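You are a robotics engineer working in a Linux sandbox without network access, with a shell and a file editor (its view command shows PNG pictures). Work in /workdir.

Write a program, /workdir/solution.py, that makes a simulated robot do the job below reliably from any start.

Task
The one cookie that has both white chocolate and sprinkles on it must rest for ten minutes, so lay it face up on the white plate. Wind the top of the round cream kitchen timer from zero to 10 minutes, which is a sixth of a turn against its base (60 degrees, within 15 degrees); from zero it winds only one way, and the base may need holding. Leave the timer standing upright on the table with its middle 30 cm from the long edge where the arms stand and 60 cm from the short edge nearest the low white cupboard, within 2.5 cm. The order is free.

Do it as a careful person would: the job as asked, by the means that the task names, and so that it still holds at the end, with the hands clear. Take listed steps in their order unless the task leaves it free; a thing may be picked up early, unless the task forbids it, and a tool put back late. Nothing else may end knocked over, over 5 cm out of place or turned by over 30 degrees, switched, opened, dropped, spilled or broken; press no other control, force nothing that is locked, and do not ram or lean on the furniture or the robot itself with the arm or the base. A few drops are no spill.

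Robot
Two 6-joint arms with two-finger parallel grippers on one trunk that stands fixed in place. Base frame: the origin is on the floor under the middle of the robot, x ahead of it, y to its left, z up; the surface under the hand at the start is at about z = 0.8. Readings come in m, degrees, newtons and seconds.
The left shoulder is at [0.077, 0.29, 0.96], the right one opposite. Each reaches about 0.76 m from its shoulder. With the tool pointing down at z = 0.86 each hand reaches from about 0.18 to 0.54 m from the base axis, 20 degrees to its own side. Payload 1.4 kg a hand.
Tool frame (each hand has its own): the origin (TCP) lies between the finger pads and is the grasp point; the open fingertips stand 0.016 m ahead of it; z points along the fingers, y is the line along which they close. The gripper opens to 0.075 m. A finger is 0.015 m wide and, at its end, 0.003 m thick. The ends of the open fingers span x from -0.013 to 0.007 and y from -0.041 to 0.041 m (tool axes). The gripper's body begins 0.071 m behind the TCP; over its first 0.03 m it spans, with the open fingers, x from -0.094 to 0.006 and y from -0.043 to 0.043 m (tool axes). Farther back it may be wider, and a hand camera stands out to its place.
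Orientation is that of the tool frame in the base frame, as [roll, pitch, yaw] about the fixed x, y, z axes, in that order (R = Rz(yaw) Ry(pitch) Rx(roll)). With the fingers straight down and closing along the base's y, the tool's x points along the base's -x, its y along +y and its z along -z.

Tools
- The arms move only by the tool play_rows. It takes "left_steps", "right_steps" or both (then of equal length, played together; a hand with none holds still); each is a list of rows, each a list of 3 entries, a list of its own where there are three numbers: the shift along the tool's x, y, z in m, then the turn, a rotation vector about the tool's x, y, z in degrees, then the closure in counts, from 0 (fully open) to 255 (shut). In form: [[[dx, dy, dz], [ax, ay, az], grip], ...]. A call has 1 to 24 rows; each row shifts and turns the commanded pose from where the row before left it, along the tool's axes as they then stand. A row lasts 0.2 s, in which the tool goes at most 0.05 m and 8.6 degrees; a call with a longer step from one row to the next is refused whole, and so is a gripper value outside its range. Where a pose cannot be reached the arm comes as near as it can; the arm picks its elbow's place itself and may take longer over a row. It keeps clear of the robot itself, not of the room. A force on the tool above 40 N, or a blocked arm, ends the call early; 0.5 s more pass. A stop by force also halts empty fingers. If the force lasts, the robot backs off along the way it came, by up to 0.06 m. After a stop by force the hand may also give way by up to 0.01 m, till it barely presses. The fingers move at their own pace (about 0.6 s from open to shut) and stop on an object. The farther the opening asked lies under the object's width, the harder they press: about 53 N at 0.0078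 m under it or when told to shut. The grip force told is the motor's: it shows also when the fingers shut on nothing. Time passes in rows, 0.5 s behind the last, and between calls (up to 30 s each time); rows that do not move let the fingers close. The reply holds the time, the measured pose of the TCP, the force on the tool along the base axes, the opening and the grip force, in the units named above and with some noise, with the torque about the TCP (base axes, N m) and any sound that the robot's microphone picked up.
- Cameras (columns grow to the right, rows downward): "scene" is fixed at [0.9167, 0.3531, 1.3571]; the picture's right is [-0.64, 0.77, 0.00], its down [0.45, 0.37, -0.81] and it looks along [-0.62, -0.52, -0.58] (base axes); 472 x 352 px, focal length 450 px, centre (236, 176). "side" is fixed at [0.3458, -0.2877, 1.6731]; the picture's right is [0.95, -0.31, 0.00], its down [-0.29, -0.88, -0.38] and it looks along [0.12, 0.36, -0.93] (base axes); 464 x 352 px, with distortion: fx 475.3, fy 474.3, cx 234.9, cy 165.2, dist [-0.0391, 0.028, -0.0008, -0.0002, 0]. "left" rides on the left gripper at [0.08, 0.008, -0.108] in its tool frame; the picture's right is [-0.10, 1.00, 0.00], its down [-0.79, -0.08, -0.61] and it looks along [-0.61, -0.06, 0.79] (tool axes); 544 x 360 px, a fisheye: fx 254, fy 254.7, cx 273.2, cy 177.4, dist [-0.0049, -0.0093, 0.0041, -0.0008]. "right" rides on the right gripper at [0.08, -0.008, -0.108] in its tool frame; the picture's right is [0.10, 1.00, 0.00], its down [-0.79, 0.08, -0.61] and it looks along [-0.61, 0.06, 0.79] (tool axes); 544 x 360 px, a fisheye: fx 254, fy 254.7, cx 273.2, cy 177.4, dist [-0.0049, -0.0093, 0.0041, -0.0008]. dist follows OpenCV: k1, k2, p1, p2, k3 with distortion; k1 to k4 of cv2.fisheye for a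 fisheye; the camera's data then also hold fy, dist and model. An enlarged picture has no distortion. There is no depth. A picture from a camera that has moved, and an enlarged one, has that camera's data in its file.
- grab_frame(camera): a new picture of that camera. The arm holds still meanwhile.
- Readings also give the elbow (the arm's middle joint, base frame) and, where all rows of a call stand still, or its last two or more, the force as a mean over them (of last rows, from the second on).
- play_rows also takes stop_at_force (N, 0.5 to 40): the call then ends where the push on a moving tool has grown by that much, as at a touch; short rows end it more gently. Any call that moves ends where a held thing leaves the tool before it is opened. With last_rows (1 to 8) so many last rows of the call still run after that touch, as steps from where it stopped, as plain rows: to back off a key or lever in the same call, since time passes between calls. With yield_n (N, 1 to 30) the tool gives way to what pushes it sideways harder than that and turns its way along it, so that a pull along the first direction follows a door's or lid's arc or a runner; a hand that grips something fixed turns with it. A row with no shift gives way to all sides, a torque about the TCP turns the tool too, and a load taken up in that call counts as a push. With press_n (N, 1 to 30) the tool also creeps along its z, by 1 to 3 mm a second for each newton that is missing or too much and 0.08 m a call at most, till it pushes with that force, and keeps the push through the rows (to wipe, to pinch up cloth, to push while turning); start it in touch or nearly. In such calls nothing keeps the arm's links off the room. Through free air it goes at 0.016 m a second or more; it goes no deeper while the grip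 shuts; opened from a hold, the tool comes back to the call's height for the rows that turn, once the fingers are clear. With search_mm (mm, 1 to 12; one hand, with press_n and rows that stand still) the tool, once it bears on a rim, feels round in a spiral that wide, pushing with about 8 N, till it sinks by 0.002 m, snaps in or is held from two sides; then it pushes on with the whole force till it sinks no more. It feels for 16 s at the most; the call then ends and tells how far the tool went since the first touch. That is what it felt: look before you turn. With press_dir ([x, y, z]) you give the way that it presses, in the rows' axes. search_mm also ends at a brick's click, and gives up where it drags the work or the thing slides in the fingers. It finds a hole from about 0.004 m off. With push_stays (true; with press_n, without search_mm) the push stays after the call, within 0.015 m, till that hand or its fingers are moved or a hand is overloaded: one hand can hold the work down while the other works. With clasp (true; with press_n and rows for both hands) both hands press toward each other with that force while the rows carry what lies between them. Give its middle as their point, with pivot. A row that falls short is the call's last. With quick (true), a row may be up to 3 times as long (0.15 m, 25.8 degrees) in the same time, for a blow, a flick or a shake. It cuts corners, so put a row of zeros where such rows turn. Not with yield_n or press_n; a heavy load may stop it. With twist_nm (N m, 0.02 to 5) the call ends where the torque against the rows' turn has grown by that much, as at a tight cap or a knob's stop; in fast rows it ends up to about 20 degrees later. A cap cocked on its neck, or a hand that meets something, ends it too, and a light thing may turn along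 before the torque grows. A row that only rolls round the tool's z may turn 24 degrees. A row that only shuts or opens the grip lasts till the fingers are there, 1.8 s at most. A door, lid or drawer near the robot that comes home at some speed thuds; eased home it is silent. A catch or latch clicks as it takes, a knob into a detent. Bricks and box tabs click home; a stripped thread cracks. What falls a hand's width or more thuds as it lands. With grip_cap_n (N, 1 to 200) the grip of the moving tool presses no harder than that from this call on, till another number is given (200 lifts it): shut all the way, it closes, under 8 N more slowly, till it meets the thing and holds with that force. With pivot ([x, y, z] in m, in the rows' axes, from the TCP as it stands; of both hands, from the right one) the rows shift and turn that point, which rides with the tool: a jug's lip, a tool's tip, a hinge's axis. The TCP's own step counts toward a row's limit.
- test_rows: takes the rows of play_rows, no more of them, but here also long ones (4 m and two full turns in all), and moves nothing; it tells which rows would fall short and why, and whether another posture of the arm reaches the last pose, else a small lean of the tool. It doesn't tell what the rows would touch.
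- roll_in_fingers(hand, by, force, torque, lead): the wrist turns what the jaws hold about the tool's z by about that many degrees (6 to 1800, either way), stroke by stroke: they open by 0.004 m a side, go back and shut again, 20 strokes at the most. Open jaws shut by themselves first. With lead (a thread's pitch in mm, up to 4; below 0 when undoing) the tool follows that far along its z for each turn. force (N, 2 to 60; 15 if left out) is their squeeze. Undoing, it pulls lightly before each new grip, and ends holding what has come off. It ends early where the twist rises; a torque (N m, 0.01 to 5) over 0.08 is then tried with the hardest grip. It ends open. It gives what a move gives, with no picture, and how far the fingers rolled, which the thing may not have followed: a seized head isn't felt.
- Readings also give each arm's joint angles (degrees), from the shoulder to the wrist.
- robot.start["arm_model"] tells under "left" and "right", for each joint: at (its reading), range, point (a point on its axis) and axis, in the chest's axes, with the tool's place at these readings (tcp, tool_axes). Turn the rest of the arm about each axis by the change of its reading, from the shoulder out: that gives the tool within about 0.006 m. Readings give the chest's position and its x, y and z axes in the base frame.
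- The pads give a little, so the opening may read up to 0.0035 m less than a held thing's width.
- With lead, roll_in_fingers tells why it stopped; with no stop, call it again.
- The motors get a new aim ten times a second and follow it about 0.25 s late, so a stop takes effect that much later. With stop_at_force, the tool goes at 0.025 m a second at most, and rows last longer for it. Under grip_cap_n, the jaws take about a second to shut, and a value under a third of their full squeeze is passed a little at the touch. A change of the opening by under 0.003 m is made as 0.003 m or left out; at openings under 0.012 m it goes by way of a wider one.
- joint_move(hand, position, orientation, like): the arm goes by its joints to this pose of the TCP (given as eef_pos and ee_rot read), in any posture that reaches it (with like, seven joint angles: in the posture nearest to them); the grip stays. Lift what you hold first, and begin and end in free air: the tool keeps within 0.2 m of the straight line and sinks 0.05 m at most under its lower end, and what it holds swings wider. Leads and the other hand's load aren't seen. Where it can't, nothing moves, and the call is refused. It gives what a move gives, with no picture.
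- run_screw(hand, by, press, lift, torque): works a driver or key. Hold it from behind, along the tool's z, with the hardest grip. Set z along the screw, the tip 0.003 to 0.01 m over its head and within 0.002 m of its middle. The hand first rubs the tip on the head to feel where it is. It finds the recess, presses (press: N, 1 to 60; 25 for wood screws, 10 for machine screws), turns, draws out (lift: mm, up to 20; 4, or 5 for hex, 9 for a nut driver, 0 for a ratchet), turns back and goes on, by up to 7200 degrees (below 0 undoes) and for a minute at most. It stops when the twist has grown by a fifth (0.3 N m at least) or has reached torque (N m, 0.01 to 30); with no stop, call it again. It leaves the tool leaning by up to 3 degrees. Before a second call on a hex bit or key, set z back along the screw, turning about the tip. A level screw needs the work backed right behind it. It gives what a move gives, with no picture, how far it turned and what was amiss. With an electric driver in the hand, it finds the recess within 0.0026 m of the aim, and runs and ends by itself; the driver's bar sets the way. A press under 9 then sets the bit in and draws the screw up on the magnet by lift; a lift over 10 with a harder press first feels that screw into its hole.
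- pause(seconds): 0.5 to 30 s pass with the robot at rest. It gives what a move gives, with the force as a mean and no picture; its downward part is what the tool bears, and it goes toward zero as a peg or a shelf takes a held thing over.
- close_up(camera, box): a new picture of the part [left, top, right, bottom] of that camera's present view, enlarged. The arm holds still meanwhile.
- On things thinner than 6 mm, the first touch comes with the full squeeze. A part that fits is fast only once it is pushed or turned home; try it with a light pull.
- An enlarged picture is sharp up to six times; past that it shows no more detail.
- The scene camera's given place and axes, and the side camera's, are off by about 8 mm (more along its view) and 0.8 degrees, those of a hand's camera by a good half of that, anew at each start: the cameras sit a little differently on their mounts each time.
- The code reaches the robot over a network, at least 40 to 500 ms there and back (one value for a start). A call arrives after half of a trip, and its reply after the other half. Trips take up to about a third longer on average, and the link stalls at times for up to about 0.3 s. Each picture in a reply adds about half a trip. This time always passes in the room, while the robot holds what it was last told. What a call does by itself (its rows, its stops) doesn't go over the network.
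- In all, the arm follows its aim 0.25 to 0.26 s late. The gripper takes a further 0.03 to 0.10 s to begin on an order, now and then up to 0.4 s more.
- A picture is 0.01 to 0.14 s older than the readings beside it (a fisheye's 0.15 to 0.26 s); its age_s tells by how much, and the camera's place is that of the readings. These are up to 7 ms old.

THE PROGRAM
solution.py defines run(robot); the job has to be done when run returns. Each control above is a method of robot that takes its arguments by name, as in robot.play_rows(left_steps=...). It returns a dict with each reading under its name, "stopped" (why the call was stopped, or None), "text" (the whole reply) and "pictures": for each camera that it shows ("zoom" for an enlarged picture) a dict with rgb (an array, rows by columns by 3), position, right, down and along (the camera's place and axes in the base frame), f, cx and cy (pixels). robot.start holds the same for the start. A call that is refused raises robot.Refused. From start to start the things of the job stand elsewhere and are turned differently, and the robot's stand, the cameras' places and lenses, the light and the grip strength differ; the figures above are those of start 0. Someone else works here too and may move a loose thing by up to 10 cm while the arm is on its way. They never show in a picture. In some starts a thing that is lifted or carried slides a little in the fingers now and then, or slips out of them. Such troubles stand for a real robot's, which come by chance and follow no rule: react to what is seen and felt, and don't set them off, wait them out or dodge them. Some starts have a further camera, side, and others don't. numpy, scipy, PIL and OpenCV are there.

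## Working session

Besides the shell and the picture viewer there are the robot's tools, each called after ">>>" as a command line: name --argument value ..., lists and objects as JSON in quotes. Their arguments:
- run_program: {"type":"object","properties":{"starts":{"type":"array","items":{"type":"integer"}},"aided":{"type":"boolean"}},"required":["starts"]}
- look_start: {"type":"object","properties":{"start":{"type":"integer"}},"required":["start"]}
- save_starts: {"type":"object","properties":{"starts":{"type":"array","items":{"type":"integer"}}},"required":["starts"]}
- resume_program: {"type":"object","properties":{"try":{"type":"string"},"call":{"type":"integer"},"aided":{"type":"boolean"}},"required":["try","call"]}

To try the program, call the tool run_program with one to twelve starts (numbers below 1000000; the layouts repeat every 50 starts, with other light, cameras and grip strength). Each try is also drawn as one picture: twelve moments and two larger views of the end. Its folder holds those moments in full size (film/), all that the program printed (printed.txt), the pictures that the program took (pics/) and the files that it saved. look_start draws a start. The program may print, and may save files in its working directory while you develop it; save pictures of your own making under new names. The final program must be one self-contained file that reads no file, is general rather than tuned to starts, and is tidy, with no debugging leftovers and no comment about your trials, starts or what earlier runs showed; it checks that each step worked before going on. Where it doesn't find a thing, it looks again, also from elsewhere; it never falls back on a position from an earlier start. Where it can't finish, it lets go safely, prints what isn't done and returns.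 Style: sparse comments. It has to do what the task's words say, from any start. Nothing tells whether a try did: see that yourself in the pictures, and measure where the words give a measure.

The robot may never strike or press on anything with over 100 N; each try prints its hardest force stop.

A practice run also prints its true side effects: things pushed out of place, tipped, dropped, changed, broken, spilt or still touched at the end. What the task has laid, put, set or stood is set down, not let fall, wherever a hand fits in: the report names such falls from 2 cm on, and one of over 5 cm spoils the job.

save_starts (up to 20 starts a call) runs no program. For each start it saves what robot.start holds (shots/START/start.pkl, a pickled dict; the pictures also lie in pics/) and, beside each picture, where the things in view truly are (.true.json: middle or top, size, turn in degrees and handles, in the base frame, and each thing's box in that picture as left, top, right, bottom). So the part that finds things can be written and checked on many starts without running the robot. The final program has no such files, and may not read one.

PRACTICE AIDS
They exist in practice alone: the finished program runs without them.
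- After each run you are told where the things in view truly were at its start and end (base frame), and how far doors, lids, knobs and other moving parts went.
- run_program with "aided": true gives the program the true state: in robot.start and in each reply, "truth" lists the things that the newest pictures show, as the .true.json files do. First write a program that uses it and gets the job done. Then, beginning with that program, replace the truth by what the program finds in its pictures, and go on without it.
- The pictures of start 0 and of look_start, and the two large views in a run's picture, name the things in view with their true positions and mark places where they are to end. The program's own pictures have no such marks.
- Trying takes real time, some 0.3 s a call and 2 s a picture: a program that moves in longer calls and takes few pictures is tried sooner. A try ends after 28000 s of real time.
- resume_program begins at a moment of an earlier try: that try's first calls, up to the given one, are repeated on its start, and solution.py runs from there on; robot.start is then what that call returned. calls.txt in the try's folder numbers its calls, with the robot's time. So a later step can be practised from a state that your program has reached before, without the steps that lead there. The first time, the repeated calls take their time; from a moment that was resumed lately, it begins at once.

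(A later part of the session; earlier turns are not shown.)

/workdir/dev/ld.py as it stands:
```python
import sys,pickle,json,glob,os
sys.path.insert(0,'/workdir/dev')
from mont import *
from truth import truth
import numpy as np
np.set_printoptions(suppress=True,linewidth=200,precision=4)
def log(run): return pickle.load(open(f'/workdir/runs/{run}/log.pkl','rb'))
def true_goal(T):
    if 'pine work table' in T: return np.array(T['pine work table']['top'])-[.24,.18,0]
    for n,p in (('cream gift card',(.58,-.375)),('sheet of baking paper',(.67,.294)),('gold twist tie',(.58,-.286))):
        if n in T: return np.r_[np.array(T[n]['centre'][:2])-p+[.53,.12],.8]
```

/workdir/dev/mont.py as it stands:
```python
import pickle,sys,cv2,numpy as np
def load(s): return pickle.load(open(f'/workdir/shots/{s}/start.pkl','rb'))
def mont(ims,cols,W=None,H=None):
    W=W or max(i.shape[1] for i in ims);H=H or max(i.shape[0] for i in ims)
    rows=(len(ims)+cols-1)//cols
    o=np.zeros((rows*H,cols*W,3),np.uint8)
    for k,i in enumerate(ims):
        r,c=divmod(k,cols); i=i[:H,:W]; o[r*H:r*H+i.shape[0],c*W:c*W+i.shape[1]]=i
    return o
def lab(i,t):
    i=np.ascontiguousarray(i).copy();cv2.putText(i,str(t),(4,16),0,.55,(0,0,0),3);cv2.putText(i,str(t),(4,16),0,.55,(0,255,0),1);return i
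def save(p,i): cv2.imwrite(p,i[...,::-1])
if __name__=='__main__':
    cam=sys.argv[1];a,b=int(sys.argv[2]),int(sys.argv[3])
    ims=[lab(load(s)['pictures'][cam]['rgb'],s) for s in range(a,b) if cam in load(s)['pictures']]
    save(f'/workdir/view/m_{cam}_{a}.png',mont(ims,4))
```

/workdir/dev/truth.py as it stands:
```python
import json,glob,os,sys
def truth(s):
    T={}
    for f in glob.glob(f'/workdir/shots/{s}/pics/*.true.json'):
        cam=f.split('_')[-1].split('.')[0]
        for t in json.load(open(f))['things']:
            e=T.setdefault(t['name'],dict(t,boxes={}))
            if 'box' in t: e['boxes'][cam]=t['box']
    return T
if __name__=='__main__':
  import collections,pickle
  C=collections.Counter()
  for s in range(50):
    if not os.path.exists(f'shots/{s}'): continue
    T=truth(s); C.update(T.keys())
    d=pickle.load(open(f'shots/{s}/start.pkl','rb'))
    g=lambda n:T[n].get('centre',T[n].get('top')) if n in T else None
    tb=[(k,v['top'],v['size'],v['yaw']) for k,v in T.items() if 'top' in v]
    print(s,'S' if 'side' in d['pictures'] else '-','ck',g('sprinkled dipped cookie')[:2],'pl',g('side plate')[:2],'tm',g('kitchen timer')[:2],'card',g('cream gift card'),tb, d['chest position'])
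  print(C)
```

```bash
cd /workdir; cut -c1-230 runs/013_start0/trace.txt | sed -n 1,130p
```

```text
  1   0.0 park(left)
  1   0.0   move(left, [210.0, 380.0, 970.0], R(h0.0 t0.0 r0.0)) @ ([210.5, 382.0, 973.6] R(h0.1 t0.3 r0.1)) o75.0 f[3.5, 2.4, 2.0]
  2   2.2 park(right)
  2   2.2   move(right, [210.0, -380.0, 970.0], R(h0.0 t0.0 r0.0)) @ ([209.0, -382.2, 972.7] R(h-0.1 t0.7 r-0.6)) o75.0 f[3.6, -0.7, 1.6]
  3   4.4 survey() goal [532.0, 115.9, 800.0] offs [[-0.9, -0.7, 0.4, -0.4, -2.5, -2.0], [-0.4, 0.3, -0.7, 1.2, -1.5, -3.8]]
  3   4.4   move(left, [360.0, 100.0, 980.0], R(h-40.0 t3.0 r0.0)) @ ([359.1, 96.4, 978.8] R(h-39.7 t3.9 r0.1)) o75.0 f[1.8, 0.1, -0.2]
  5   6.7   move(left, [480.0, 160.0, 990.0], R(h-10.0 t15.0 r0.0)) @ ([479.2, 159.5, 992.8] R(h-11.0 t14.7 r0.1)) o75.0 f[-10.5, 3.6, -4.2]
  7   8.5   move(left, [370.0, 310.0, 980.0], R(h35.0 t3.0 r0.0)) @ ([372.8, 310.0, 974.7] R(h35.1 t3.2 r0.7)) o75.0 f[6.6, -1.5, 1.9]
  9  10.7   park(left)
  9  10.7     move(left, [210.0, 380.0, 970.0], R(h0.0 t0.0 r0.0)) @ ([209.0, 378.3, 970.4] R(h0.6 t0.4 r-0.3)) o75.0 f[3.9, -0.1, 3.2]
 10  12.8   find_mount(left, (V0 V1 V2)) [3.4, -0.8, -0.5]
 10  12.8   move(right, [360.0, -100.0, 980.0], R(h40.0 t3.0 r0.0)) @ ([358.7, -100.5, 982.8] R(h39.5 t3.8 r0.4)) o75.0 f[-8.2, -5.4, -3.5]
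 12  15.2   move(right, [480.0, -160.0, 990.0], R(h10.0 t15.0 r0.0)) @ ([481.4, -153.7, 991.1] R(h11.1 t15.2 r-0.2)) o75.0 f[-2.4, -1.3, -1.2]
 14  17.0   move(right, [370.0, -310.0, 980.0], R(h-35.0 t3.0 r-0.0)) @ ([371.1, -311.8, 972.8] R(h-35.0 t2.9 r-0.6)) o75.0 f[6.2, -1.1, 2.3]
 16  19.2   park(right)
 16  19.2     move(right, [210.0, -380.0, 970.0], R(h0.0 t0.0 r0.0)) @ ([212.0, -379.7, 974.8] R(h-0.8 t0.1 r-0.1)) o75.0 f[3.9, 0.1, 1.6]
 17  21.2   find_mount(right, (V3 V4 V5)) [-3.9, 5.9, -2.8]
 18  21.2 find_things()
 19  21.2   find_plate(V6) -> [530.4, -105.1, 800.0]
 19  21.2   find_timer(V6) -> [642.9, 66.1, 800.0]
 19  21.2     sight_timer(V6, [595.5, -303.4, 800.0])
 20  21.2       fit_timer(V7, [595.5, -303.4, 800.0], 0.014, 0.002) -> (0.380 [582.6, -295.1, 800.0])
 20  21.2     sight_timer(V6, [628.7, -305.4, 800.0])
 21  21.2       fit_timer(V8, [628.7, -305.4, 800.0], 0.014, 0.002) -> (0.421 [641.5, -298.0, 800.0])
 21  21.2     sight_timer(V6, [643.2, 65.4, 800.0]) -> ([642.9, 66.1, 800.9] V9)
 22  21.2       fit_timer(V9, [643.2, 65.4, 800.0], 0.014, 0.002) -> (0.843 [642.9, 66.1, 800.9])
 22  21.2   find_cookie(V6) -> [387.8, -180.5, 800.0]
 22  21.2     sight_cookie(V6, [390.8, -179.5, 800.0], 0.250) -> (0.464 [387.8, -180.5, 800.0])
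 23  21.2     sight_cookie(V6, [794.8, -183.5, 800.0], 0.250) -> (0.253 [793.8, -181.5, 800.0])
 24  21.2     sight_cookie(V6, [560.8, -445.5, 800.0], 0.250)
 25  21.2   park(left)
 25  21.2   park(right)
 25  21.2 carry_timer() !! Setback('the timer is no longer where it was')
 25  21.2   plan([642.9, 66.1, 843.0], [532.0, 115.9, 843.0], (([530.4, -105.1, 800.0] 0.085 0.020) ([387.8, -180.5, 800.0] 0.027 0.010)), (0.016 0), f) -> (left 38 ([642.9, 66.1, 843.0] -21.868) ([532.0, 115.9, 843.0] 8.689))
 25  21.2   take_timer(left, -21.868, 38, 0.000) !! Setback('the timer is no longer where it was')
 25  21.2     move(left, [594.3, 85.6, 900.7], R(h-21.9 t38.0 r0.0)) @ ([593.1, 85.2, 904.7] R(h-21.7 t38.0 r-0.2)) o75.0 f[-3.0, 1.6, 0.3]
 26  48.0     look(left) -> V10 err [-2.8, 0.6, 0.7] rest [-2.0, 2.7, -3.0] n4
 27  48.0     sight_timer(V10, [642.9, 66.1, 800.0]) -> ([684.8, 36.8, 778.2] V11)
 28  48.0       fit_timer(V11, [642.9, 66.1, 800.0], 0.014, 0.008) -> (0.661 [684.8, 36.8, 778.2])
 28  48.0 park(left)
 28  48.0   move(left, [210.0, 380.0, 970.0], R(h0.0 t0.0 r0.0)) @ ([208.2, 383.5, 967.9] R(h-0.2 t0.6 r0.4)) o75.0 f[3.1, -0.1, 0.3]
 29  53.5 park(right)
 29  53.5 find_things()
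 30  53.5   find_plate(V12) -> [530.4, -105.1, 800.0]
 30  53.5   find_timer(V12) -> [702.4, 27.4, 800.0]
 30  53.5     sight_timer(V12, [642.9, 66.1, 800.0])
 31  53.5       fit_timer(V13, [642.9, 66.1, 800.0], 0.014, 0.002) -> (0.304 [636.5, 54.0, 800.6])
 31  53.5     sight_timer(V12, [703.2, 26.0, 800.0]) -> ([702.4, 27.4, 800.9] V14)
 32  53.5       fit_timer(V14, [703.2, 26.0, 800.0], 0.014, 0.002) -> (0.822 [702.4, 27.4, 800.9])
 32  53.5   find_cookie(V12) -> [387.8, -180.5, 800.0]
 32  53.5     sight_cookie(V12, [390.8, -179.5, 800.0], 0.250) -> (0.465 [387.8, -180.5, 800.0])
 33  53.5     sight_cookie(V12, [794.8, -183.5, 800.0], 0.250) -> (0.252 [793.8, -181.5, 800.0])
 34  53.5     sight_cookie(V12, [560.8, -445.5, 800.0], 0.250)
 35  53.5   park(left)
 35  53.5   park(right)
 35  53.5 carry_timer()
 35  53.5   plan([702.4, 27.4, 843.0], [532.0, 115.9, 843.0], (([530.4, -105.1, 800.0] 0.085 0.020) ([387.8, -180.5, 800.0] 0.027 0.010)), (0.016 0), f) -> (left 58 ([702.4, 27.4, 843.0] -32.992) ([532.0, 115.9, 843.0] -1.311))
 35  53.5   take_timer(left, -32.992, 58, 0.000) -> [701.9, 28.7, 800.2]
 35  53.5     move(left, [643.5, 65.6, 897.7], R(h-33.0 t58.0 r0.0)) @ ([640.7, 61.5, 896.4] R(h-32.5 t57.2 r-0.6)) o75.0 f[-10.6, 4.0, 0.3]
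 36  65.7     look(left) -> V15 err [-4.9, 2.6, 0.1] rest [-3.1, 4.0, -2.7] n5
 37  65.7     sight_timer(V15, [702.4, 27.4, 800.0]) -> ([699.2, 30.2, 800.5] V16)
 38  65.7       fit_timer(V16, [702.4, 27.4, 800.0], 0.014, 0.008) -> (0.855 [699.2, 30.2, 800.5])
 38  65.7     settle(left, [662.4, 54.0, 856.2], R(h-33.0 t58.0 r0.0))
 38  65.7       move(left, [662.4, 54.0, 856.2], R(h-33.0 t58.0 r0.0)) @ ([661.3, 54.7, 855.6] R(h-33.3 t57.7 r-0.0)) o75.0 f[-6.5, 3.5, 0.5]
 39  68.7     look(left) -> V17 err [-2.6, 0.9, -0.3] rest [-1.2, 2.1, -2.7] n6
 40  68.7     sight_timer(V17, [699.2, 30.2, 800.5]) -> ([701.7, 28.2, 800.6] V18)
 41  68.7       fit_timer(V18, [699.2, 30.2, 800.5], 0.014, 0.008) -> (0.856 [701.7, 28.2, 800.6])
 41  68.7     settle(left, [694.3, 33.0, 856.3], R(h-33.0 t58.0 r0.0))
 41  68.7       move(left, [694.3, 33.0, 856.3], R(h-33.0 t58.0 r0.0)) @ ([700.0, 32.0, 860.2] R(h-33.4 t59.1 r0.2)) o75.0 f[-12.7, 4.5, 0.5]
 42  71.7       move(left, [694.3, 33.0, 856.3], R(h-33.0 t58.0 r0.0)) @ ([692.8, 33.7, 845.2] R(h-33.1 t57.2 r0.1)) o75.0 f[-5.5, 2.0, -0.6]
 43  72.9       move(left, [694.3, 33.0, 856.3], R(h-33.0 t58.0 r0.0)) @ ([692.4, 33.0, 850.3] R(h-33.1 t56.9 r-0.1)) o75.0 f[7.4, -1.7, -1.1]
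 44  74.1       move(left, [694.3, 33.0, 856.3], R(h-33.0 t58.0 r0.0)) @ ([695.1, 32.5, 856.1] R(h-32.7 t57.8 r0.0)) o75.0 f[9.5, -3.7, -1.7]
 45  75.4     look(left) -> V19 err [-3.0, 0.1, -2.0] rest [-2.2, 1.8, -3.7] n7
 46  75.4     sight_timer(V19, [701.7, 28.2, 800.6]) -> ([701.9, 28.7, 800.2] V20)
 47  75.4       fit_timer(V20, [701.7, 28.2, 800.6], 0.014, 0.008) -> (0.854 [701.9, 28.7, 800.2])
 47  75.4     settle(left, [694.5, 33.5, 855.9], R(h-33.0 t58.0 r0.0))
 47  75.4     close(left, 45) @ ([694.0, 32.3, 854.0] R(h-32.9 t57.7 r-0.1)) o60.8 f[4.0, -1.1, -0.5]
 48  79.0   settle(left, [694.0, 32.3, 874.0], R(h-32.9 t57.7 r-0.1))
 48  79.0     move(left, [694.0, 32.3, 874.0], R(h-32.9 t57.7 r-0.1)) @ ([688.3, 35.0, 856.0] R(h-32.8 t55.4 r-0.6)) o60.8 f[-0.8, 0.2, -3.1]
 49  80.2     move(left, [694.0, 32.3, 874.0], R(h-32.9 t57.7 r-0.1)) @ ([689.3, 34.2, 865.5] R(h-32.9 t56.3 r-0.4)) o60.8 f[-6.3, 1.2, -3.8]
 50  81.4     move(left, [694.0, 32.3, 874.0], R(h-32.9 t57.7 r-0.1)) @ ([694.2, 32.2, 878.7] R(h-32.9 t57.8 r-0.1)) o60.8 f[-12.9, 5.1, -2.9]
 51  82.6   glide(left, [523.2, 116.1, 875.7], R(h-1.3 t58.0 r0.0))
 51  82.6     move(left, [651.4, 53.2, 877.9], R(h-25.0 t57.8 r-0.1), 0.015, 6) @ ([653.6, 51.2, 878.6] R(h-25.5 t58.2 r0.2)) o60.8 f[9.6, -3.2, -3.2]
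 52  84.1     move(left, [608.7, 74.2, 877.2], R(h-17.1 t57.9 r-0.0), 0.015, 6) @ ([609.4, 74.4, 875.3] R(h-17.3 t57.9 r-0.1)) o60.8 f[7.0, -2.9, -3.5]
 53  85.5     move(left, [566.0, 95.1, 876.5], R(h-9.2 t57.9 r-0.0), 0.015, 6) @ ([565.4, 94.9, 877.4] R(h-9.2 t57.9 r0.0)) o60.8 f[7.6, -2.0, -3.2]
 54  86.9     move(left, [523.2, 116.1, 875.7], R(h-1.3 t58.0 r-0.0), 0.015, 6) @ ([524.6, 115.2, 874.8] R(h-1.7 t57.9 r0.1)) o60.8 f[7.3, -3.9, -4.5]
 55  88.3   touch_down(left, [523.2, 116.1, 855.7], R(h-1.3 t58.0 r0.0))
 55  88.3     move(left, [523.2, 116.1, 867.8], R(h-1.3 t58.0 r0.0), 0.003) @ ([524.3, 114.9, 873.8] R(h-1.3 t58.7 r-0.5)) o60.8 f[2.3, -1.0, -1.0]
 56  89.6     move(left, [523.2, 116.1, 866.8], R(h-1.3 t58.0 r0.0), 0.003) @ ([524.0, 116.0, 872.7] R(h-0.9 t59.0 r-0.3)) o60.8 f[-4.0, 2.8, -0.6]
 57  90.8     move(left, [523.2, 116.1, 865.7], R(h-1.3 t58.0 r0.0), 0.003) @ ([522.0, 117.3, 863.7] R(h-1.0 t57.7 r0.3)) o60.8 f[-2.0, 0.7, 0.8]
 58  92.0     move(left, [523.2, 116.1, 856.7], R(h-1.3 t58.0 r0.0), 0.003) @ ([521.9, 116.4, 855.5] R(h-1.0 t57.3 r0.4)) o60.8 f[-3.1, 0.4, -1.2]
 59  93.2     move(left, [523.2, 116.1, 848.5], R(h-1.3 t58.0 r0.0), 0.003) @ ([524.9, 113.5, 851.4] R(h-1.6 t58.4 r-0.3)) o60.8 f[0.5, -0.2, -0.3]
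 60  94.5     move(left, [523.2, 116.1, 844.4], R(h-1.3 t58.0 r0.0), 0.003) @ ([528.0, 112.4, 850.8] R(h-1.6 t59.6 r-0.9)) o60.8 f[-4.0, 2.7, 2.8]
 61  95.7     move(left, [528.0, 112.4, 860.1], R(h-1.6 t59.6 r-0.9), 0.010) @ ([528.3, 113.0, 851.7] R(h-1.4 t59.6 r-0.9)) o60.8 f[0.9, 0.9, -2.8]
 62  96.9   open(left) @ ([528.1, 113.8, 852.2] R(h-1.4 t59.4 r-0.7)) o74.8 f[1.6, -1.1, -2.1]
 63  98.2   move(left, [502.3, 114.6, 905.0], R(h-1.4 t59.4 r-0.7), 0.015) @ ([507.5, 112.8, 911.5] R(h-1.7 t60.6 r-1.1)) o74.8 f[6.9, -3.2, -1.7]
 64  99.6 park(left)
 64  99.6   move(left, [210.0, 380.0, 970.0], R(h0.0 t0.0 r0.0)) @ ([205.4, 374.4, 971.6] R(h0.5 t0.3 r-0.0)) o74.8 f[0.6, -0.9, 0.4]
 65 102.5 park(right)
 65 102.5 find_things()
 66 102.5   find_plate(V21) -> [530.4, -105.1, 800.0]
 66 102.5   find_timer(V21) -> [539.3, 107.2, 800.0]
 66 102.5     sight_timer(V21, [532.0, 115.9, 800.0]) -> ([539.3, 107.2, 800.8] V22)
 67 102.5       fit_timer(V22, [532.0, 115.9, 800.0], 0.014, 0.002) -> (0.808 [539.3, 107.2, 800.8])
 67 102.5   find_cookie(V21) -> [387.8, -180.5, 800.0]
 67 102.5     sight_cookie(V21, [390.8, -179.5, 800.0], 0.250) -> (0.465 [387.8, -180.5, 800.0])
 68 102.5     sight_cookie(V21, [794.8, -183.5, 800.0], 0.250) -> (0.253 [793.8, -181.5, 800.0])
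 69 102.5     sight_cookie(V21, [558.8, -445.5, 800.0], 0.250)
 70 102.5   park(left)
 70 102.5   park(right)
 70 102.5 lay_cookie() !! Setback('the fingers did not close on the cookie')
 70 102.5   plan([387.8, -180.5, 800.0], [530.4, -105.1, 805.0], (([539.3, 107.2, 800.0] 0.031 0.062) ([530.4, -105.1, 800.0] 0.085 0.020)), (0 0.020), f, (([539.3, 107.2, 800.0] 0.031 0.062))) -> (right 18 ([387.8, -180.5, 800.0]
 70 102.5   move(right, [356.0, -192.1, 901.8], R(h20.0 t18.0 r0.0)) @ ([344.1, -189.8, 906.4] R(h20.4 t17.8 r0.4)) o75.0 f[-4.2, -3.4, -0.6]
 71 111.8   look(right) -> V23 err [-2.6, -3.4, 0.7] rest [-0.6, -1.7, -0.1] n4
 72 111.8   sight_cookie(V23, [387.8, -180.5, 800.0], 0.120) -> (0.423 [389.8, -184.5, 800.0])
 73 111.8   settle(right, [385.6, -186.0, 836.8], R(h20.0 t18.0 r0.0))
 73 111.8     move(right, [385.6, -186.0, 836.8], R(h20.0 t18.0 r0.0)) @ ([389.2, -185.8, 834.5] R(h19.7 t17.9 r0.2)) o75.0 f[-0.3, -0.8, -0.6]
 74 115.1     move(right, [385.6, -186.0, 836.8], R(h20.0 t18.0 r0.0)) @ ([389.0, -185.5, 834.8] R(h20.0 t17.9 r0.1)) o75.0 f[2.2, 0.8, 0.3]
 75 116.3     move(right, [385.6, -186.0, 836.8], R(h20.0 t18.0 r0.0)) @ ([386.9, -185.7, 834.4] R(h20.0 t17.8 r0.1)) o75.0 f[4.2, 0.9, -1.6]
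 76 117.6   look(right) -> V24 err [-1.6, -3.6, -0.7] rest [0.1, -1.3, -0.9] n5
 77 117.6   sight_cookie(V24, [389.8, -184.5, 800.0], 0.120) -> (0.309 [385.8, -184.5, 800.0])
 78 117.6   settle(right, [381.6, -186.0, 820.8], R(h20.0 t18.0 r0.0))
 78 117.6     move(right, [381.6, -186.0, 820.8], R(h20.0 t18.0 r0.0)) @ ([379.9, -187.0, 822.8] R(h20.3 t17.7 r-0.6)) o75.0 f[3.0, 1.2, -0.1]
 79 120.3   touch_down(right, [381.6, -186.0, 816.8], R(h20.0 t18.0 r0.0))
 79 120.3     move(right, [381.6, -186.0, 815.8], R(h20.0 t18.0 r0.0), 0.003) @ ([383.3, -186.1, 820.7] R(h20.3 t18.9 r-0.5)) o75.0 f[-0.1, 0.2, 3.3]
 80 121.5     move(right, [381.6, -186.0, 813.7], R(h20.0 t18.0 r0.0), 0.003) @ ([381.3, -186.3, 817.8] R(h19.9 t18.6 r-0.2)) o74.9 f[-0.5, -0.7, 4.2]
 81 122.8     move(right, [381.3, -186.3, 826.9], R(h19.9 t18.6 r-0.2), 0.010) @ ([378.9, -186.6, 820.3] R(h19.9 t17.4 r-0.2)) o75.0 f[-3.5, -1.7, 1.0]
 82 124.0   close(right, 5) @ ([380.4, -185.3, 824.9] R(h20.0 t17.7 r0.0)) o29.6 f[1.1, 1.0, 2.0]
 83 130.7 park(left)
 83 130.7 touch_down(right, [380.4, -185.3, 824.9], R(h20.0 t17.7 r0.0))
```

View /workdir/runs/013_start0/film.png

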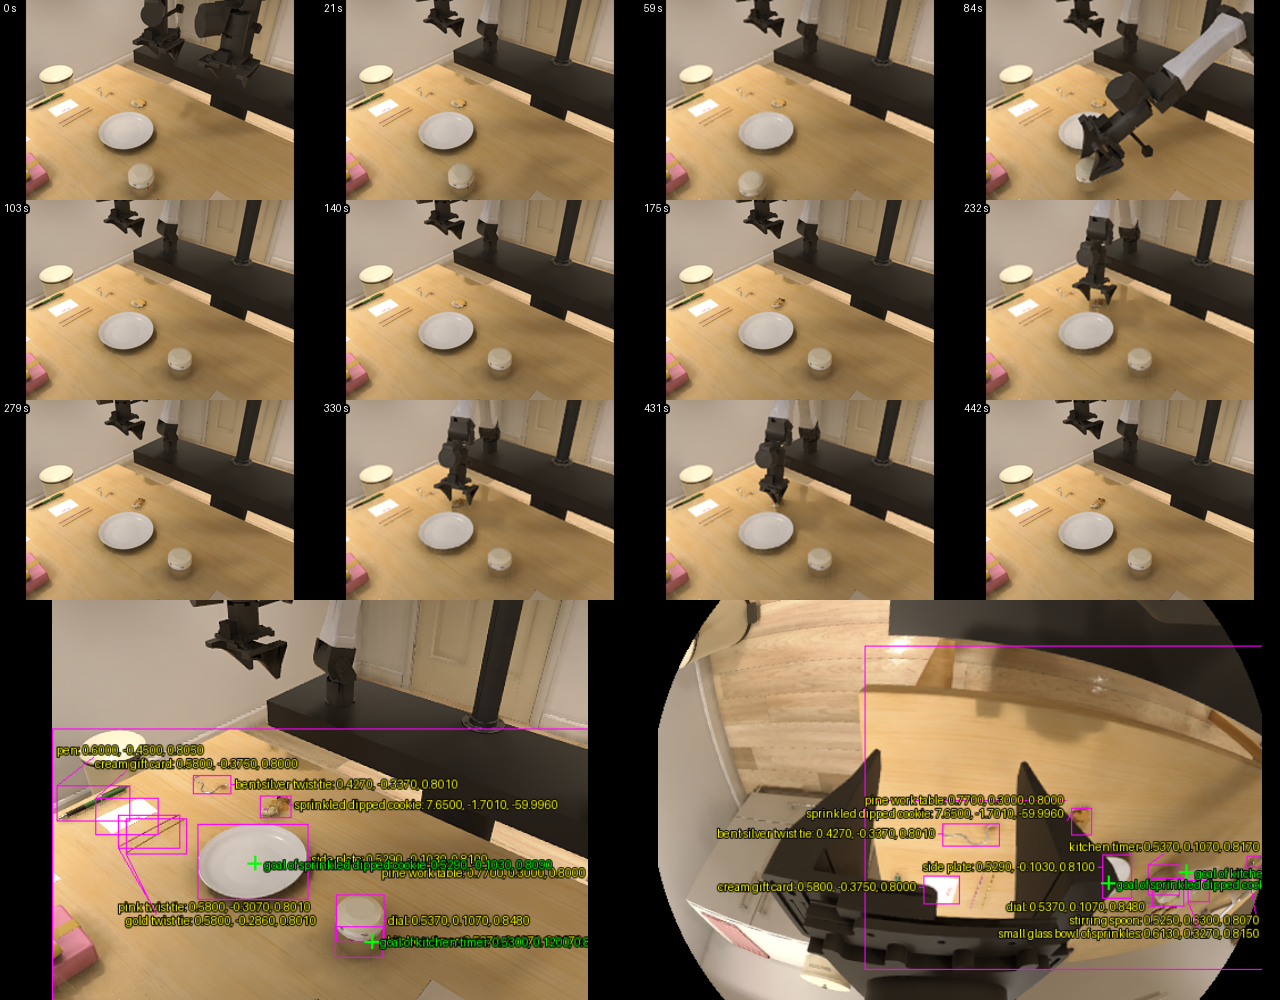

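```bash
cd /workdir; cut -c1-170 runs/013_start0/trace.txt | sed -n 131,215p | grep -v "sight_timer\|fit_timer\|park\|find_plate\|find_timer"; python - <<'E'
import sys; sys.path.insert(0,'/workdir/dev')
from ld import *
L=log('013_start0')
for k,(n,kw,r) in enumerate(L[:140]):
    if 'grip_cap_n' in kw or r.get('stopped') or 'sound' in r['text'] or 'hear' in r['text']:
        print(k,r['time_s'],r['right_opening'],r['right_finger_force'],r['left_finger_force'],[l for l in r['text'].split('\n') if not l.startswith(('left','right','chest','time'))])
E
```

```text
 83 130.7   move(right, [380.4, -185.3, 817.9], R(h20.0 t17.7 r0.0), 0.003) @ ([383.1, -184.6, 824.3] R(h20.0 t18.5 r0.1)) o0.0 f[-4.7, -1.9, 7.1]
 84 132.6   move(right, [380.4, -185.3, 817.3], R(h20.0 t17.7 r0.0), 0.003) @ ([383.0, -184.8, 823.9] R(h20.0 t18.4 r0.1)) o0.0 f[-1.2, -0.4, 12.1]
 85 133.9   move(right, [383.0, -184.8, 836.8], R(h20.0 t18.4 r0.1), 0.010) @ ([383.2, -184.5, 824.5] R(h20.0 t18.4 r0.1)) o0.0 f[-0.2, -0.1, 4.0]
 86 135.1 open(right) @ ([379.5, -189.0, 821.2] R(h19.8 t16.6 r-0.8)) o74.6 f[-1.2, -1.7, 1.6]
 87 136.5 move(right, [371.3, -191.5, 905.0], R(h19.8 t16.6 r-0.8), 0.015) @ ([367.3, -192.1, 897.0] R(h20.0 t15.2 r-0.6)) o74.6 f[-0.7, -0.9, -2.9]
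 88 138.3   move(right, [210.0, -380.0, 970.0], R(h0.0 t0.0 r0.0)) @ ([210.8, -376.2, 968.5] R(h-0.3 t0.7 r0.7)) o74.6 f[0.8, 0.5, -3.1]
 89 140.4 find_things()
 91 140.4   find_cookie(V25) -> [388.8, -177.5, 800.0]
 91 140.4     sight_cookie(V25, [392.8, -179.5, 800.0], 0.250) -> (0.466 [388.8, -177.5, 800.0])
 92 140.4     sight_cookie(V25, [794.8, -183.5, 800.0], 0.250) -> (0.254 [793.8, -181.5, 800.0])
 93 140.4     sight_cookie(V25, [560.8, -445.5, 800.0], 0.250)
 94 140.4 lay_cookie() !! Setback('the right arm was stopped: stopped in row 4 (right hand): the held thing left the tool; the commanded pose is now the measured one')
 94 140.4   plan([388.8, -177.5, 800.0], [530.4, -105.1, 805.0], (([539.3, 107.5, 800.0] 0.031 0.062) ([530.4, -105.1, 800.0] 0.085 0.020)), (0 0.020), f, (([539.3, 107.5
 94 140.4   move(right, [357.1, -189.3, 901.8], R(h20.4 t18.0 r-0.0)) @ ([353.6, -194.4, 907.4] R(h20.8 t18.3 r-0.3)) o74.6 f[-6.0, -3.4, -1.8]
 95 151.8   look(right) -> V27 err [-3.1, -3.6, 0.1] rest [-0.9, -1.3, -0.2] n6
 96 151.8   sight_cookie(V27, [388.8, -177.5, 800.0], 0.120) -> (0.417 [389.8, -182.5, 800.0])
 97 151.8   settle(right, [385.6, -184.1, 836.8], R(h20.4 t18.0 r-0.0))
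 97 151.8     move(right, [385.6, -184.1, 836.8], R(h20.4 t18.0 r-0.0)) @ ([385.3, -181.9, 836.8] R(h20.5 t17.9 r-0.3)) o74.6 f[-4.5, -3.1, 1.1]
 98 155.5   look(right) -> V28 err [-1.3, -4.0, -0.2] rest [0.5, -1.3, -0.2] n7
 99 155.5   sight_cookie(V28, [389.8, -182.5, 800.0], 0.120) -> (0.364 [387.8, -182.5, 800.0])
100 155.5   settle(right, [383.6, -184.1, 820.8], R(h20.4 t18.0 r-0.0))
100 155.5     move(right, [383.6, -184.1, 820.8], R(h20.4 t18.0 r-0.0)) @ ([389.3, -182.2, 823.2] R(h20.4 t18.6 r-0.3)) o74.6 f[-0.5, 0.4, 2.3]
101 158.3     move(right, [383.6, -184.1, 820.8], R(h20.4 t18.0 r-0.0)) @ ([384.4, -184.8, 818.6] R(h20.4 t17.7 r-0.0)) o74.6 f[-0.4, 0.7, 1.2]
102 159.5   touch_down(right, [383.6, -184.1, 816.8], R(h20.4 t18.0 r-0.0))
102 159.5     move(right, [383.6, -184.1, 811.6], R(h20.4 t18.0 r-0.0), 0.003) @ ([383.9, -183.5, 818.3] R(h20.5 t17.8 r-0.1)) o74.6 f[2.2, 1.0, 6.5]
103 160.8     move(right, [383.6, -184.1, 811.3], R(h20.4 t18.0 r-0.0), 0.003) @ ([383.8, -184.0, 817.5] R(h20.4 t17.9 r0.1)) o74.5 f[2.3, 0.6, 11.4]
104 162.0     move(right, [383.8, -184.0, 830.4], R(h20.4 t17.9 r0.1), 0.010) @ ([383.9, -184.4, 818.3] R(h20.3 t17.9 r0.1)) o74.5 f[0.3, 0.4, 2.3]
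105 163.2   close(right, 5) !! Setback('the right arm was stopped: stopped in row 4 (right hand): the held thing left the tool; the commanded pose is now the measured one
106 165.9 touch_down(right, [384.4, -185.7, 818.5], R(h20.3 t18.2 r0.0))
106 165.9   move(right, [384.4, -185.7, 811.5], R(h20.3 t18.2 r0.0), 0.003) @ ([385.1, -183.8, 818.2] R(h20.5 t18.5 r0.1)) o30.2 f[1.7, 0.7, 3.9]
107 167.1   move(right, [384.4, -185.7, 811.2], R(h20.3 t18.2 r0.0), 0.003) @ ([387.1, -183.6, 817.5] R(h20.3 t19.1 r0.0)) o19.1 f[-2.2, -1.1, 8.4]
108 168.4   move(right, [387.1, -183.6, 830.6], R(h20.3 t19.1 r0.0), 0.010) @ ([386.9, -184.4, 818.5] R(h20.3 t19.0 r0.0)) o15.4 f[-5.2, -1.2, 0.5]
109 169.7 open(right) @ ([383.7, -184.3, 818.7] R(h20.4 t18.2 r0.3)) o74.5 f[-2.7, -0.4, 0.9]
110 171.1 move(right, [375.0, -187.7, 905.0], R(h20.4 t18.2 r0.3), 0.015) @ ([372.7, -187.9, 898.2] R(h20.5 t16.6 r0.1)) o74.5 f[-1.1, -1.7, -2.6]
111 172.9   move(right, [210.0, -380.0, 970.0], R(h0.0 t0.0 r0.0)) @ ([209.6, -383.0, 969.6] R(h-0.7 t0.2 r0.1)) o74.5 f[-0.9, 0.6, -2.0]
112 175.0 find_things()
114 175.0   find_cookie(V29) -> [388.8, -184.5, 800.0]
114 175.0     sight_cookie(V29, [392.8, -183.5, 800.0], 0.250) -> (0.405 [388.8, -184.5, 800.0])
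115 175.0     sight_cookie(V29, [794.8, -183.5, 800.0], 0.250) -> (0.254 [793.8, -181.5, 800.0])
116 175.0     sight_cookie(V29, [554.8, -447.5, 800.0], 0.250)
117 175.0 lay_cookie() !! Setback('the fingers did not close on the cookie')
117 175.0   plan([388.8, -184.5, 800.0], [530.4, -105.1, 805.0], (([539.1, 107.3, 800.0] 0.031 0.062) ([530.4, -105.1, 800.0] 0.085 0.020)), (0 0.020), f, (([539.1, 107.3
117 175.0   move(right, [356.8, -195.7, 901.8], R(h19.4 t18.0 r0.0)) @ ([354.1, -192.7, 908.8] R(h20.0 t18.2 r-0.4)) o74.5 f[-0.2, -0.6, 0.3]
118 186.5   look(right) -> V31 err [-2.7, -3.8, 0.2] rest [-0.4, -1.1, -0.0] n8
119 186.5   sight_cookie(V31, [388.8, -184.5, 800.0], 0.120) -> (0.436 [391.8, -187.5, 800.0])
120 186.5   settle(right, [387.6, -189.0, 836.8], R(h19.4 t18.0 r0.0))
120 186.5     move(right, [387.6, -189.0, 836.8], R(h19.4 t18.0 r0.0)) @ ([389.8, -189.9, 838.1] R(h19.1 t18.5 r-0.4)) o74.5 f[-3.0, -1.5, 0.7]
121 190.2   look(right) -> V32 err [-2.3, -2.3, -0.4] rest [-0.2, 0.5, -0.3] n9
122 190.2   sight_cookie(V32, [391.8, -187.5, 800.0], 0.120) -> (0.392 [388.8, -189.5, 800.0])
123 190.2   settle(right, [384.6, -191.0, 820.8], R(h19.4 t18.0 r0.0))
123 190.2     move(right, [384.6, -191.0, 820.8], R(h19.4 t18.0 r0.0)) @ ([386.8, -189.6, 821.4] R(h19.2 t18.3 r-0.3)) o74.5 f[1.9, 1.1, 2.7]
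124 193.0   touch_down(right, [384.6, -191.0, 816.8], R(h19.4 t18.0 r0.0))
124 193.0     move(right, [384.6, -191.0, 814.4], R(h19.4 t18.0 r0.0), 0.003) @ ([385.4, -190.8, 817.9] R(h19.3 t18.2 r0.1)) o74.5 f[-2.5, -1.2, 4.3]
125 194.2     move(right, [384.6, -191.0, 810.9], R(h19.4 t18.0 r0.0), 0.003) @ ([385.5, -190.9, 817.4] R(h19.3 t18.2 r0.1)) o74.5 f[-1.2, -0.2, 11.1]
126 195.4     move(right, [385.5, -190.9, 827.4], R(h19.3 t18.2 r0.1), 0.010) @ ([385.3, -190.5, 818.0] R(h19.5 t18.1 r0.1)) o74.5 f[-3.9, -0.7, 2.8]
127 196.7   close(right, 5) @ ([385.4, -190.4, 818.0] R(h19.6 t18.1 r0.1)) o11.6 f[-2.1, 0.1, 2.4]
128 202.1 open(right) @ ([386.8, -194.3, 819.5] R(h19.7 t18.1 r-0.7)) o75.0 f[-0.4, -0.2, 2.1]
129 203.6 move(right, [377.9, -197.1, 905.0], R(h19.7 t18.1 r-0.7), 0.015) @ ([371.0, -196.8, 892.9] R(h19.5 t15.9 r-0.3)) o75.0 f[0.4, -0.3, -2.5]
130 205.4   move(right, [210.0, -380.0, 970.0], R(h0.0 t0.0 r0.0)) @ ([210.4, -376.0, 968.8] R(h0.0 t0.7 r0.7)) o75.0 f[-0.1, 0.5, -2.4]
131 207.5 find_things()
133 207.5   find_cookie(V33) -> [387.8, -181.5, 800.0]
133 207.5     sight_cookie(V33, [392.8, -181.5, 800.0], 0.250) -> (0.341 [387.8, -181.5, 800.0])
134 207.5     sight_cookie(V33, [794.8, -183.5, 800.0], 0.250) -> (0.254 [793.8, -181.5, 800.0])
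135 207.5     sight_cookie(V33, [560.8, -445.5, 800.0], 0.250)
47 79.0 0.075 0.0 42.4 []
82 130.7 0.0296 0.1 0.1 []
105 165.9 0.0481 0.0 0.1 ['heard: crash', 'stopped in row 4 (right hand): the held thing left the tool; the commanded pose is now the measured one']
127 202.1 0.0116 4.1 0.0 []
```

```bash
cd /workdir; sed -n 100,108p runs/013_start0/calls.txt | cut -c1-250; cat > dev/x1.py <<'E'
def run(robot):
    def row(d, g, **k):
        r = robot.play_rows(right_steps=[[d, [0, 0, 0], g]], **k)
        print(r['time_s'], r['right_eef_pos'], r['right_opening'], r['right_finger_force'], r['right_wrist_force'], r.get('heard'), r['stopped'])
    for k in range(5): row([0, 0, 0], 255, grip_cap_n=CAP)
    for k in range(4): row([0.003, 0, -0.01], 255)
E
(cat dev/x1.py; echo "CAP=3") > solution.py
```

```text
100 158.3 s play_rows
101 159.5 s play_rows
102 160.8 s play_rows
103 162.0 s play_rows
104 163.2 s play_rows
105 165.9 s play_rows
106 167.1 s play_rows
107 168.4 s play_rows
108 169.7 s play_rows
```

>>> resume_program --try "013_start0" --call 104

```text
start 0: the program ran to its end; ended at 174 s after 9 calls; force stops 0; side effects: dipped cookie broken; bit~0/1 is still touched; picture: runs/014_start0/film.png
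truly, at the start (base frame, m): sprinkled dipped cookie middle [0.39, -0.184, 0.804], turned -176.0 degrees; side plate middle [0.529, -0.103, 0.81], turned -87.0 degrees; dial middle [0.641, 0.067, 0.848], turned to 0.0 degrees (shut 0.0, open 355.0); kitchen timer middle [0.641, 0.067, 0.817], turned 165.0 degrees; pine work table top [0.77, 0.3, 0.8], turned -90.0 degrees; bent silver twist tie middle [0.427, -0.337, 0.801]; gold twist tie middle [0.58, -0.286, 0.801]; pink twist tie middle [0.58, -0.307, 0.801]; small steel spoon middle [0.656, 0.174, 0.805], turned -102.0 degrees; small glass bowl of sprinkles middle [0.613, 0.327, 0.815], turned -90.0 degrees; cream gift card middle [0.58, -0.375, 0.8], turned -4.0 degrees; near right dipped cookie middle [0.665, 0.26, 0.804], turned -90.0 degrees; sheet of baking paper middle [0.67, 0.294, 0.8], its own corners [[0.527, 0.373, 0.8], [0.528, 0.214, 0.8], [0.813, 0.215, 0.8], [0.812, 0.374, 0.8]], 100% lying open
truly, at the end (base frame, m): sprinkled dipped cookie middle [7.65, -1.701, -59.996], turned -175.0 degrees; side plate middle [0.529, -0.103, 0.81], turned -87.0 degrees; dial middle [0.537, 0.107, 0.848], turned to 0.0 degrees (shut 0.0, open 355.0); kitchen timer middle [0.537, 0.107, 0.817], turned -162.0 degrees; pine work table top [0.77, 0.3, 0.8], turned -90.0 degrees; bent silver twist tie middle [0.427, -0.337, 0.801]; gold twist tie middle [0.58, -0.286, 0.801]; pink twist tie middle [0.58, -0.307, 0.801]; cream gift card middle [0.58, -0.375, 0.8], turned -4.0 degrees; pen middle [0.6, -0.45, 0.805], turned -2.0 degrees; stirring spoon middle [0.525, 0.63, 0.807], turned -82.0 degrees; small glass bowl of sprinkles middle [0.613, 0.327, 0.815], turned -90.0 degrees; pink gift card middle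 [0.77, -0.355, 0.8], turned -86.0 degrees
truly, parts that move: dial turns from 0 (shut) to 355 (open) degrees: 0 at the start, 0 to 0.1 on the way, 0 at the end; ink pad lid turns from 0 (shut) to 178 (open) degrees: 178 at the start, 178 to 178 on the way, 178 at the end
166.6 [0.3857, -0.1817, 0.819] 0.0391 0.0 [1.0, 0.4, -0.9] crash stopped in row 1 (right hand): the held thing left the tool; the commanded pose is now the measured one
167.4 [0.3857, -0.181, 0.8187] 0.026 0.3 [0.4, -1.6, 3.2] None None
168.2 [0.3861, -0.1812, 0.819] 0.0152 0.1 [3.1, 1.1, 0.7] None None
169.6 [0.3861, -0.1815, 0.819] 0.0115 6.6 [1.0, 1.4, 0.9] None None
170.4 [0.3861, -0.1815, 0.819] 0.0115 6.3 [1.2, 1.2, 0.4] None None
171.2 [0.38, -0.1835, 0.825] 0.0115 6.6 [3.1, 0.9, -1.9] None None
172.0 [0.3759, -0.1845, 0.8331] 0.0115 6.3 [3.2, 1.7, -1.3] None None
172.8 [0.371, -0.1867, 0.8422] 0.0115 6.8 [3.8, 1.7, -2.2] None None
173.7 [0.3643, -0.1883, 0.8515] 0.0115 6.8 [5.7, 0.8, -2.1] None None
```

```bash
cd /workdir; cat > solution.py <<'E'
def run(robot):
    def row(d, g, **k):
        r = robot.play_rows(right_steps=[[d, [0, 0, 0], g]], **k)
        print(r['time_s'], r['right_eef_pos'], r['right_opening'], r['right_finger_force'], r['right_wrist_force'], r.get('heard'), r['stopped'])
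        return r
    row([0, 0, 0], 45)
    for k in range(6): row([0.00001, 0, 0], 255, grip_cap_n=2)
    for k in range(4): row([0.003, 0, -0.01], 255)
E
```

```text
(no output)
```

>>> resume_program --try "013_start0" --call 80

```text
start 0: the program ran to its end; ended at 132 s after 11 calls; force stops 0; side effects: dipped cookie is still touched; picture: runs/015_start0/film.png
truly, at the start (base frame, m): sprinkled dipped cookie middle [0.39, -0.184, 0.804], turned -176.0 degrees; side plate middle [0.529, -0.103, 0.81], turned -87.0 degrees; dial middle [0.641, 0.067, 0.848], turned to 0.0 degrees (shut 0.0, open 355.0); kitchen timer middle [0.641, 0.067, 0.817], turned 165.0 degrees; pine work table top [0.77, 0.3, 0.8], turned -90.0 degrees; bent silver twist tie middle [0.427, -0.337, 0.801]; gold twist tie middle [0.58, -0.286, 0.801]; pink twist tie middle [0.58, -0.307, 0.801]; small steel spoon middle [0.656, 0.174, 0.805], turned -102.0 degrees; small glass bowl of sprinkles middle [0.613, 0.327, 0.815], turned -90.0 degrees; cream gift card middle [0.58, -0.375, 0.8], turned -4.0 degrees; near right dipped cookie middle [0.665, 0.26, 0.804], turned -90.0 degrees; sheet of baking paper middle [0.67, 0.294, 0.8], its own corners [[0.527, 0.373, 0.8], [0.528, 0.214, 0.8], [0.813, 0.215, 0.8], [0.812, 0.374, 0.8]], 100% lying open
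truly, at the end (base frame, m): sprinkled dipped cookie middle [0.366, -0.19, 0.828], turned -175.0 degrees; side plate middle [0.529, -0.103, 0.81], turned -87.0 degrees; dial middle [0.537, 0.107, 0.848], turned to 0.0 degrees (shut 0.0, open 355.0); kitchen timer middle [0.537, 0.107, 0.817], turned -162.0 degrees; pine work table top [0.77, 0.3, 0.8], turned -90.0 degrees; bent silver twist tie middle [0.427, -0.337, 0.801]; gold twist tie middle [0.58, -0.286, 0.801]; pink twist tie middle [0.58, -0.307, 0.801]; cream gift card middle [0.58, -0.375, 0.8], turned -4.0 degrees; pen middle [0.6, -0.45, 0.805], turned -2.0 degrees; stirring spoon middle [0.525, 0.63, 0.807], turned -82.0 degrees; small glass bowl of sprinkles middle [0.613, 0.327, 0.815], turned -90.0 degrees; pink gift card middle [0.77, -0.355, 0.8], turned -86.0 degrees
truly, parts that move: dial turns from 0 (shut) to 355 (open) degrees: 0 at the start, 0 to 0.1 on the way, 0 at the end; ink pad lid turns from 0 (shut) to 178 (open) degrees: 178 at the start, 178 to 178 on the way, 178 at the end
123.8 [0.3829, -0.1819, 0.8185] 0.0619 0.0 [-0.5, -0.7, 3.7] None None
124.8 [0.3829, -0.1817, 0.8184] 0.0563 2.5 [-1.6, -1.5, 5.1] None None
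125.6 [0.3829, -0.1817, 0.8184] 0.0563 2.8 [-0.8, -0.9, 4.8] None None
126.4 [0.383, -0.1817, 0.8184] 0.0563 2.4 [-2.1, -0.7, 4.7] None None
127.3 [0.383, -0.1817, 0.8184] 0.0563 2.5 [-2.5, -0.9, 5.3] None None
128.1 [0.383, -0.1817, 0.8184] 0.0563 2.8 [-1.5, -0.8, 4.2] None None
128.9 [0.383, -0.1817, 0.8183] 0.0563 2.0 [-1.8, -0.9, 4.4] None None
129.7 [0.3794, -0.1819, 0.819] 0.0563 3.1 [3.2, -0.7, -1.4] None None
130.6 [0.3705, -0.1857, 0.8252] 0.0563 2.4 [4.5, 0.9, -1.7] None None
131.4 [0.366, -0.1884, 0.835] 0.0563 1.9 [4.9, 0.9, -0.9] None None
132.2 [0.3601, -0.1902, 0.8431] 0.0563 2.3 [3.8, 0.7, -1.1] None None
```

>>> resume_program --try "013_start0" --call 104

```text
start 0: the program ran to its end; ended at 175 s after 11 calls; force stops 0; side effects: dipped cookie broken; bit~0/1 is still touched; picture: runs/016_start0/film.png
truly, at the start (base frame, m): sprinkled dipped cookie middle [0.39, -0.184, 0.804], turned -176.0 degrees; side plate middle [0.529, -0.103, 0.81], turned -87.0 degrees; dial middle [0.641, 0.067, 0.848], turned to 0.0 degrees (shut 0.0, open 355.0); kitchen timer middle [0.641, 0.067, 0.817], turned 165.0 degrees; pine work table top [0.77, 0.3, 0.8], turned -90.0 degrees; bent silver twist tie middle [0.427, -0.337, 0.801]; gold twist tie middle [0.58, -0.286, 0.801]; pink twist tie middle [0.58, -0.307, 0.801]; small steel spoon middle [0.656, 0.174, 0.805], turned -102.0 degrees; small glass bowl of sprinkles middle [0.613, 0.327, 0.815], turned -90.0 degrees; cream gift card middle [0.58, -0.375, 0.8], turned -4.0 degrees; near right dipped cookie middle [0.665, 0.26, 0.804], turned -90.0 degrees; sheet of baking paper middle [0.67, 0.294, 0.8], its own corners [[0.527, 0.373, 0.8], [0.528, 0.214, 0.8], [0.813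, 0.215, 0.8], [0.812, 0.374, 0.8]], 100% lying open
truly, at the end (base frame, m): sprinkled dipped cookie middle [7.65, -1.701, -59.996], turned -175.0 degrees; side plate middle [0.529, -0.103, 0.81], turned -87.0 degrees; dial middle [0.537, 0.107, 0.848], turned to 0.0 degrees (shut 0.0, open 355.0); kitchen timer middle [0.537, 0.107, 0.817], turned -162.0 degrees; pine work table top [0.77, 0.3, 0.8], turned -90.0 degrees; bent silver twist tie middle [0.427, -0.337, 0.801]; gold twist tie middle [0.58, -0.286, 0.801]; pink twist tie middle [0.58, -0.307, 0.801]; cream gift card middle [0.58, -0.375, 0.8], turned -4.0 degrees; pen middle [0.6, -0.45, 0.805], turned -2.0 degrees; stirring spoon middle [0.525, 0.63, 0.807], turned -82.0 degrees; small glass bowl of sprinkles middle [0.613, 0.327, 0.815], turned -90.0 degrees; pink gift card middle [0.77, -0.355, 0.8], turned -86.0 degrees
truly, parts that move: dial turns from 0 (shut) to 355 (open) degrees: 0 at the start, 0 to 0 on the way, 0 at the end
164.8 [0.3852, -0.1799, 0.8186] 0.0622 0.1 [0.1, -0.4, 1.7] None None
166.9 [0.3851, -0.1803, 0.8189] 0.0419 0.1 [-2.5, -0.5, -0.6] crash stopped in row 1 (right hand): the held thing left the tool; the commanded pose is now the measured one
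167.7 [0.385, -0.18, 0.8189] 0.0299 0.1 [0.7, -0.3, 0.5] None None
168.8 [0.385, -0.1801, 0.819] 0.012 0.4 [1.9, 0.3, -0.3] None None
169.7 [0.385, -0.1802, 0.8189] 0.0112 17.3 [-0.7, 0.3, 0.0] None None
170.5 [0.385, -0.1802, 0.8189] 0.0112 17.0 [0.7, 0.4, 1.0] None None
171.3 [0.385, -0.1802, 0.8189] 0.0112 17.3 [1.0, -0.5, 0.3] None None
172.1 [0.3809, -0.1817, 0.8248] 0.0112 17.5 [4.5, 1.2, -1.8] None None
172.9 [0.3762, -0.1832, 0.8342] 0.0112 17.1 [5.1, 1.3, -1.8] None None
173.8 [0.371, -0.1852, 0.8426] 0.0112 16.7 [6.0, 0.6, -0.9] None None
174.6 [0.3637, -0.1871, 0.8517] 0.0112 17.6 [3.9, 0.7, -1.6] None None
```

```bash
cd /workdir; cat > solution.py <<'E'
def run(robot):
    def row(d, g, **k):
        r = robot.play_rows(right_steps=[[d, [0, 0, 0], g]], **k)
        print(g, k.get('grip_cap_n'), r['time_s'], r['right_eef_pos'][2], r['right_opening'], r['right_finger_force'], r['right_wrist_force'][2], r.get('heard'))
        if r.get('heard'): raise SystemExit
        return r
    try:
        row([0, 0, 0], 45)
        row([0.00001, 0, 0], 255, grip_cap_n=2)
        for c in (3, 4, 5, 6, 7, 8, 10, 12, 15, 20, 25, 30, 40):
            row([0.00001, 0, 0], 255, grip_cap_n=c)
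    except SystemExit: pass
E
```

```text
(no output)
```

>>> resume_program --try "013_start0" --call 80

```text
start 0: the program ran to its end; ended at 135 s after 12 calls; force stops 0; side effects: dipped cookie broken; bit~0/1 is still touched; picture: runs/017_start0/film.png
truly, at the start (base frame, m): sprinkled dipped cookie middle [0.39, -0.184, 0.804], turned -176.0 degrees; side plate middle [0.529, -0.103, 0.81], turned -87.0 degrees; dial middle [0.641, 0.067, 0.848], turned to 0.0 degrees (shut 0.0, open 355.0); kitchen timer middle [0.641, 0.067, 0.817], turned 165.0 degrees; pine work table top [0.77, 0.3, 0.8], turned -90.0 degrees; bent silver twist tie middle [0.427, -0.337, 0.801]; gold twist tie middle [0.58, -0.286, 0.801]; pink twist tie middle [0.58, -0.307, 0.801]; small steel spoon middle [0.656, 0.174, 0.805], turned -102.0 degrees; small glass bowl of sprinkles middle [0.613, 0.327, 0.815], turned -90.0 degrees; cream gift card middle [0.58, -0.375, 0.8], turned -4.0 degrees; near right dipped cookie middle [0.665, 0.26, 0.804], turned -90.0 degrees; sheet of baking paper middle [0.67, 0.294, 0.8], its own corners [[0.527, 0.373, 0.8], [0.528, 0.214, 0.8], [0.813, 0.215, 0.8], [0.812, 0.374, 0.8]], 100% lying open
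truly, at the end (base frame, m): sprinkled dipped cookie middle [7.65, -1.701, -59.996], turned -175.0 degrees; side plate middle [0.529, -0.103, 0.81], turned -87.0 degrees; dial middle [0.537, 0.107, 0.848], turned to 0.0 degrees (shut 0.0, open 355.0); kitchen timer middle [0.537, 0.107, 0.817], turned -162.0 degrees; pine work table top [0.77, 0.3, 0.8], turned -90.0 degrees; bent silver twist tie middle [0.427, -0.337, 0.801]; gold twist tie middle [0.58, -0.286, 0.801]; pink twist tie middle [0.58, -0.307, 0.801]; cream gift card middle [0.58, -0.375, 0.8], turned -4.0 degrees; pen middle [0.6, -0.45, 0.805], turned -2.0 degrees; pink gift card middle [0.77, -0.355, 0.8], turned -86.0 degrees; stirring spoon middle [0.525, 0.63, 0.807], turned -82.0 degrees; small glass bowl of sprinkles middle [0.613, 0.327, 0.815], turned -90.0 degrees; gift box middle [0.825, -0.18, 0.816], turned -94.0 degrees; box lid middle [0.825, -0.18, 0.832], turned -94.0 degrees; standing clear gift bag middle [0.805, -0.03, 0.85]
truly, parts that move: dial turns from 0 (shut) to 355 (open) degrees: 0 at the start, 0 to 0 on the way, 0 at the end
45 None 123.8 0.8185 0.0619 0.0 3.7 None
255 2 124.8 0.8184 0.0563 2.5 5.1 None
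255 3 125.6 0.8184 0.0563 2.8 4.8 None
255 4 126.5 0.8184 0.0563 2.4 4.7 None
255 5 127.8 0.8183 0.0562 4.3 5.3 None
255 6 128.6 0.8183 0.0562 4.7 4.2 None
255 7 129.4 0.8183 0.0562 3.9 4.5 None
255 8 130.2 0.8183 0.0562 5.0 5.4 None
255 10 131.1 0.8183 0.0558 9.3 4.2 None
255 12 131.9 0.8183 0.0558 9.7 4.9 None
255 15 133.2 0.8182 0.0556 14.7 4.2 None
255 20 134.9 0.8191 0.0336 0.1 -0.7 crash
```

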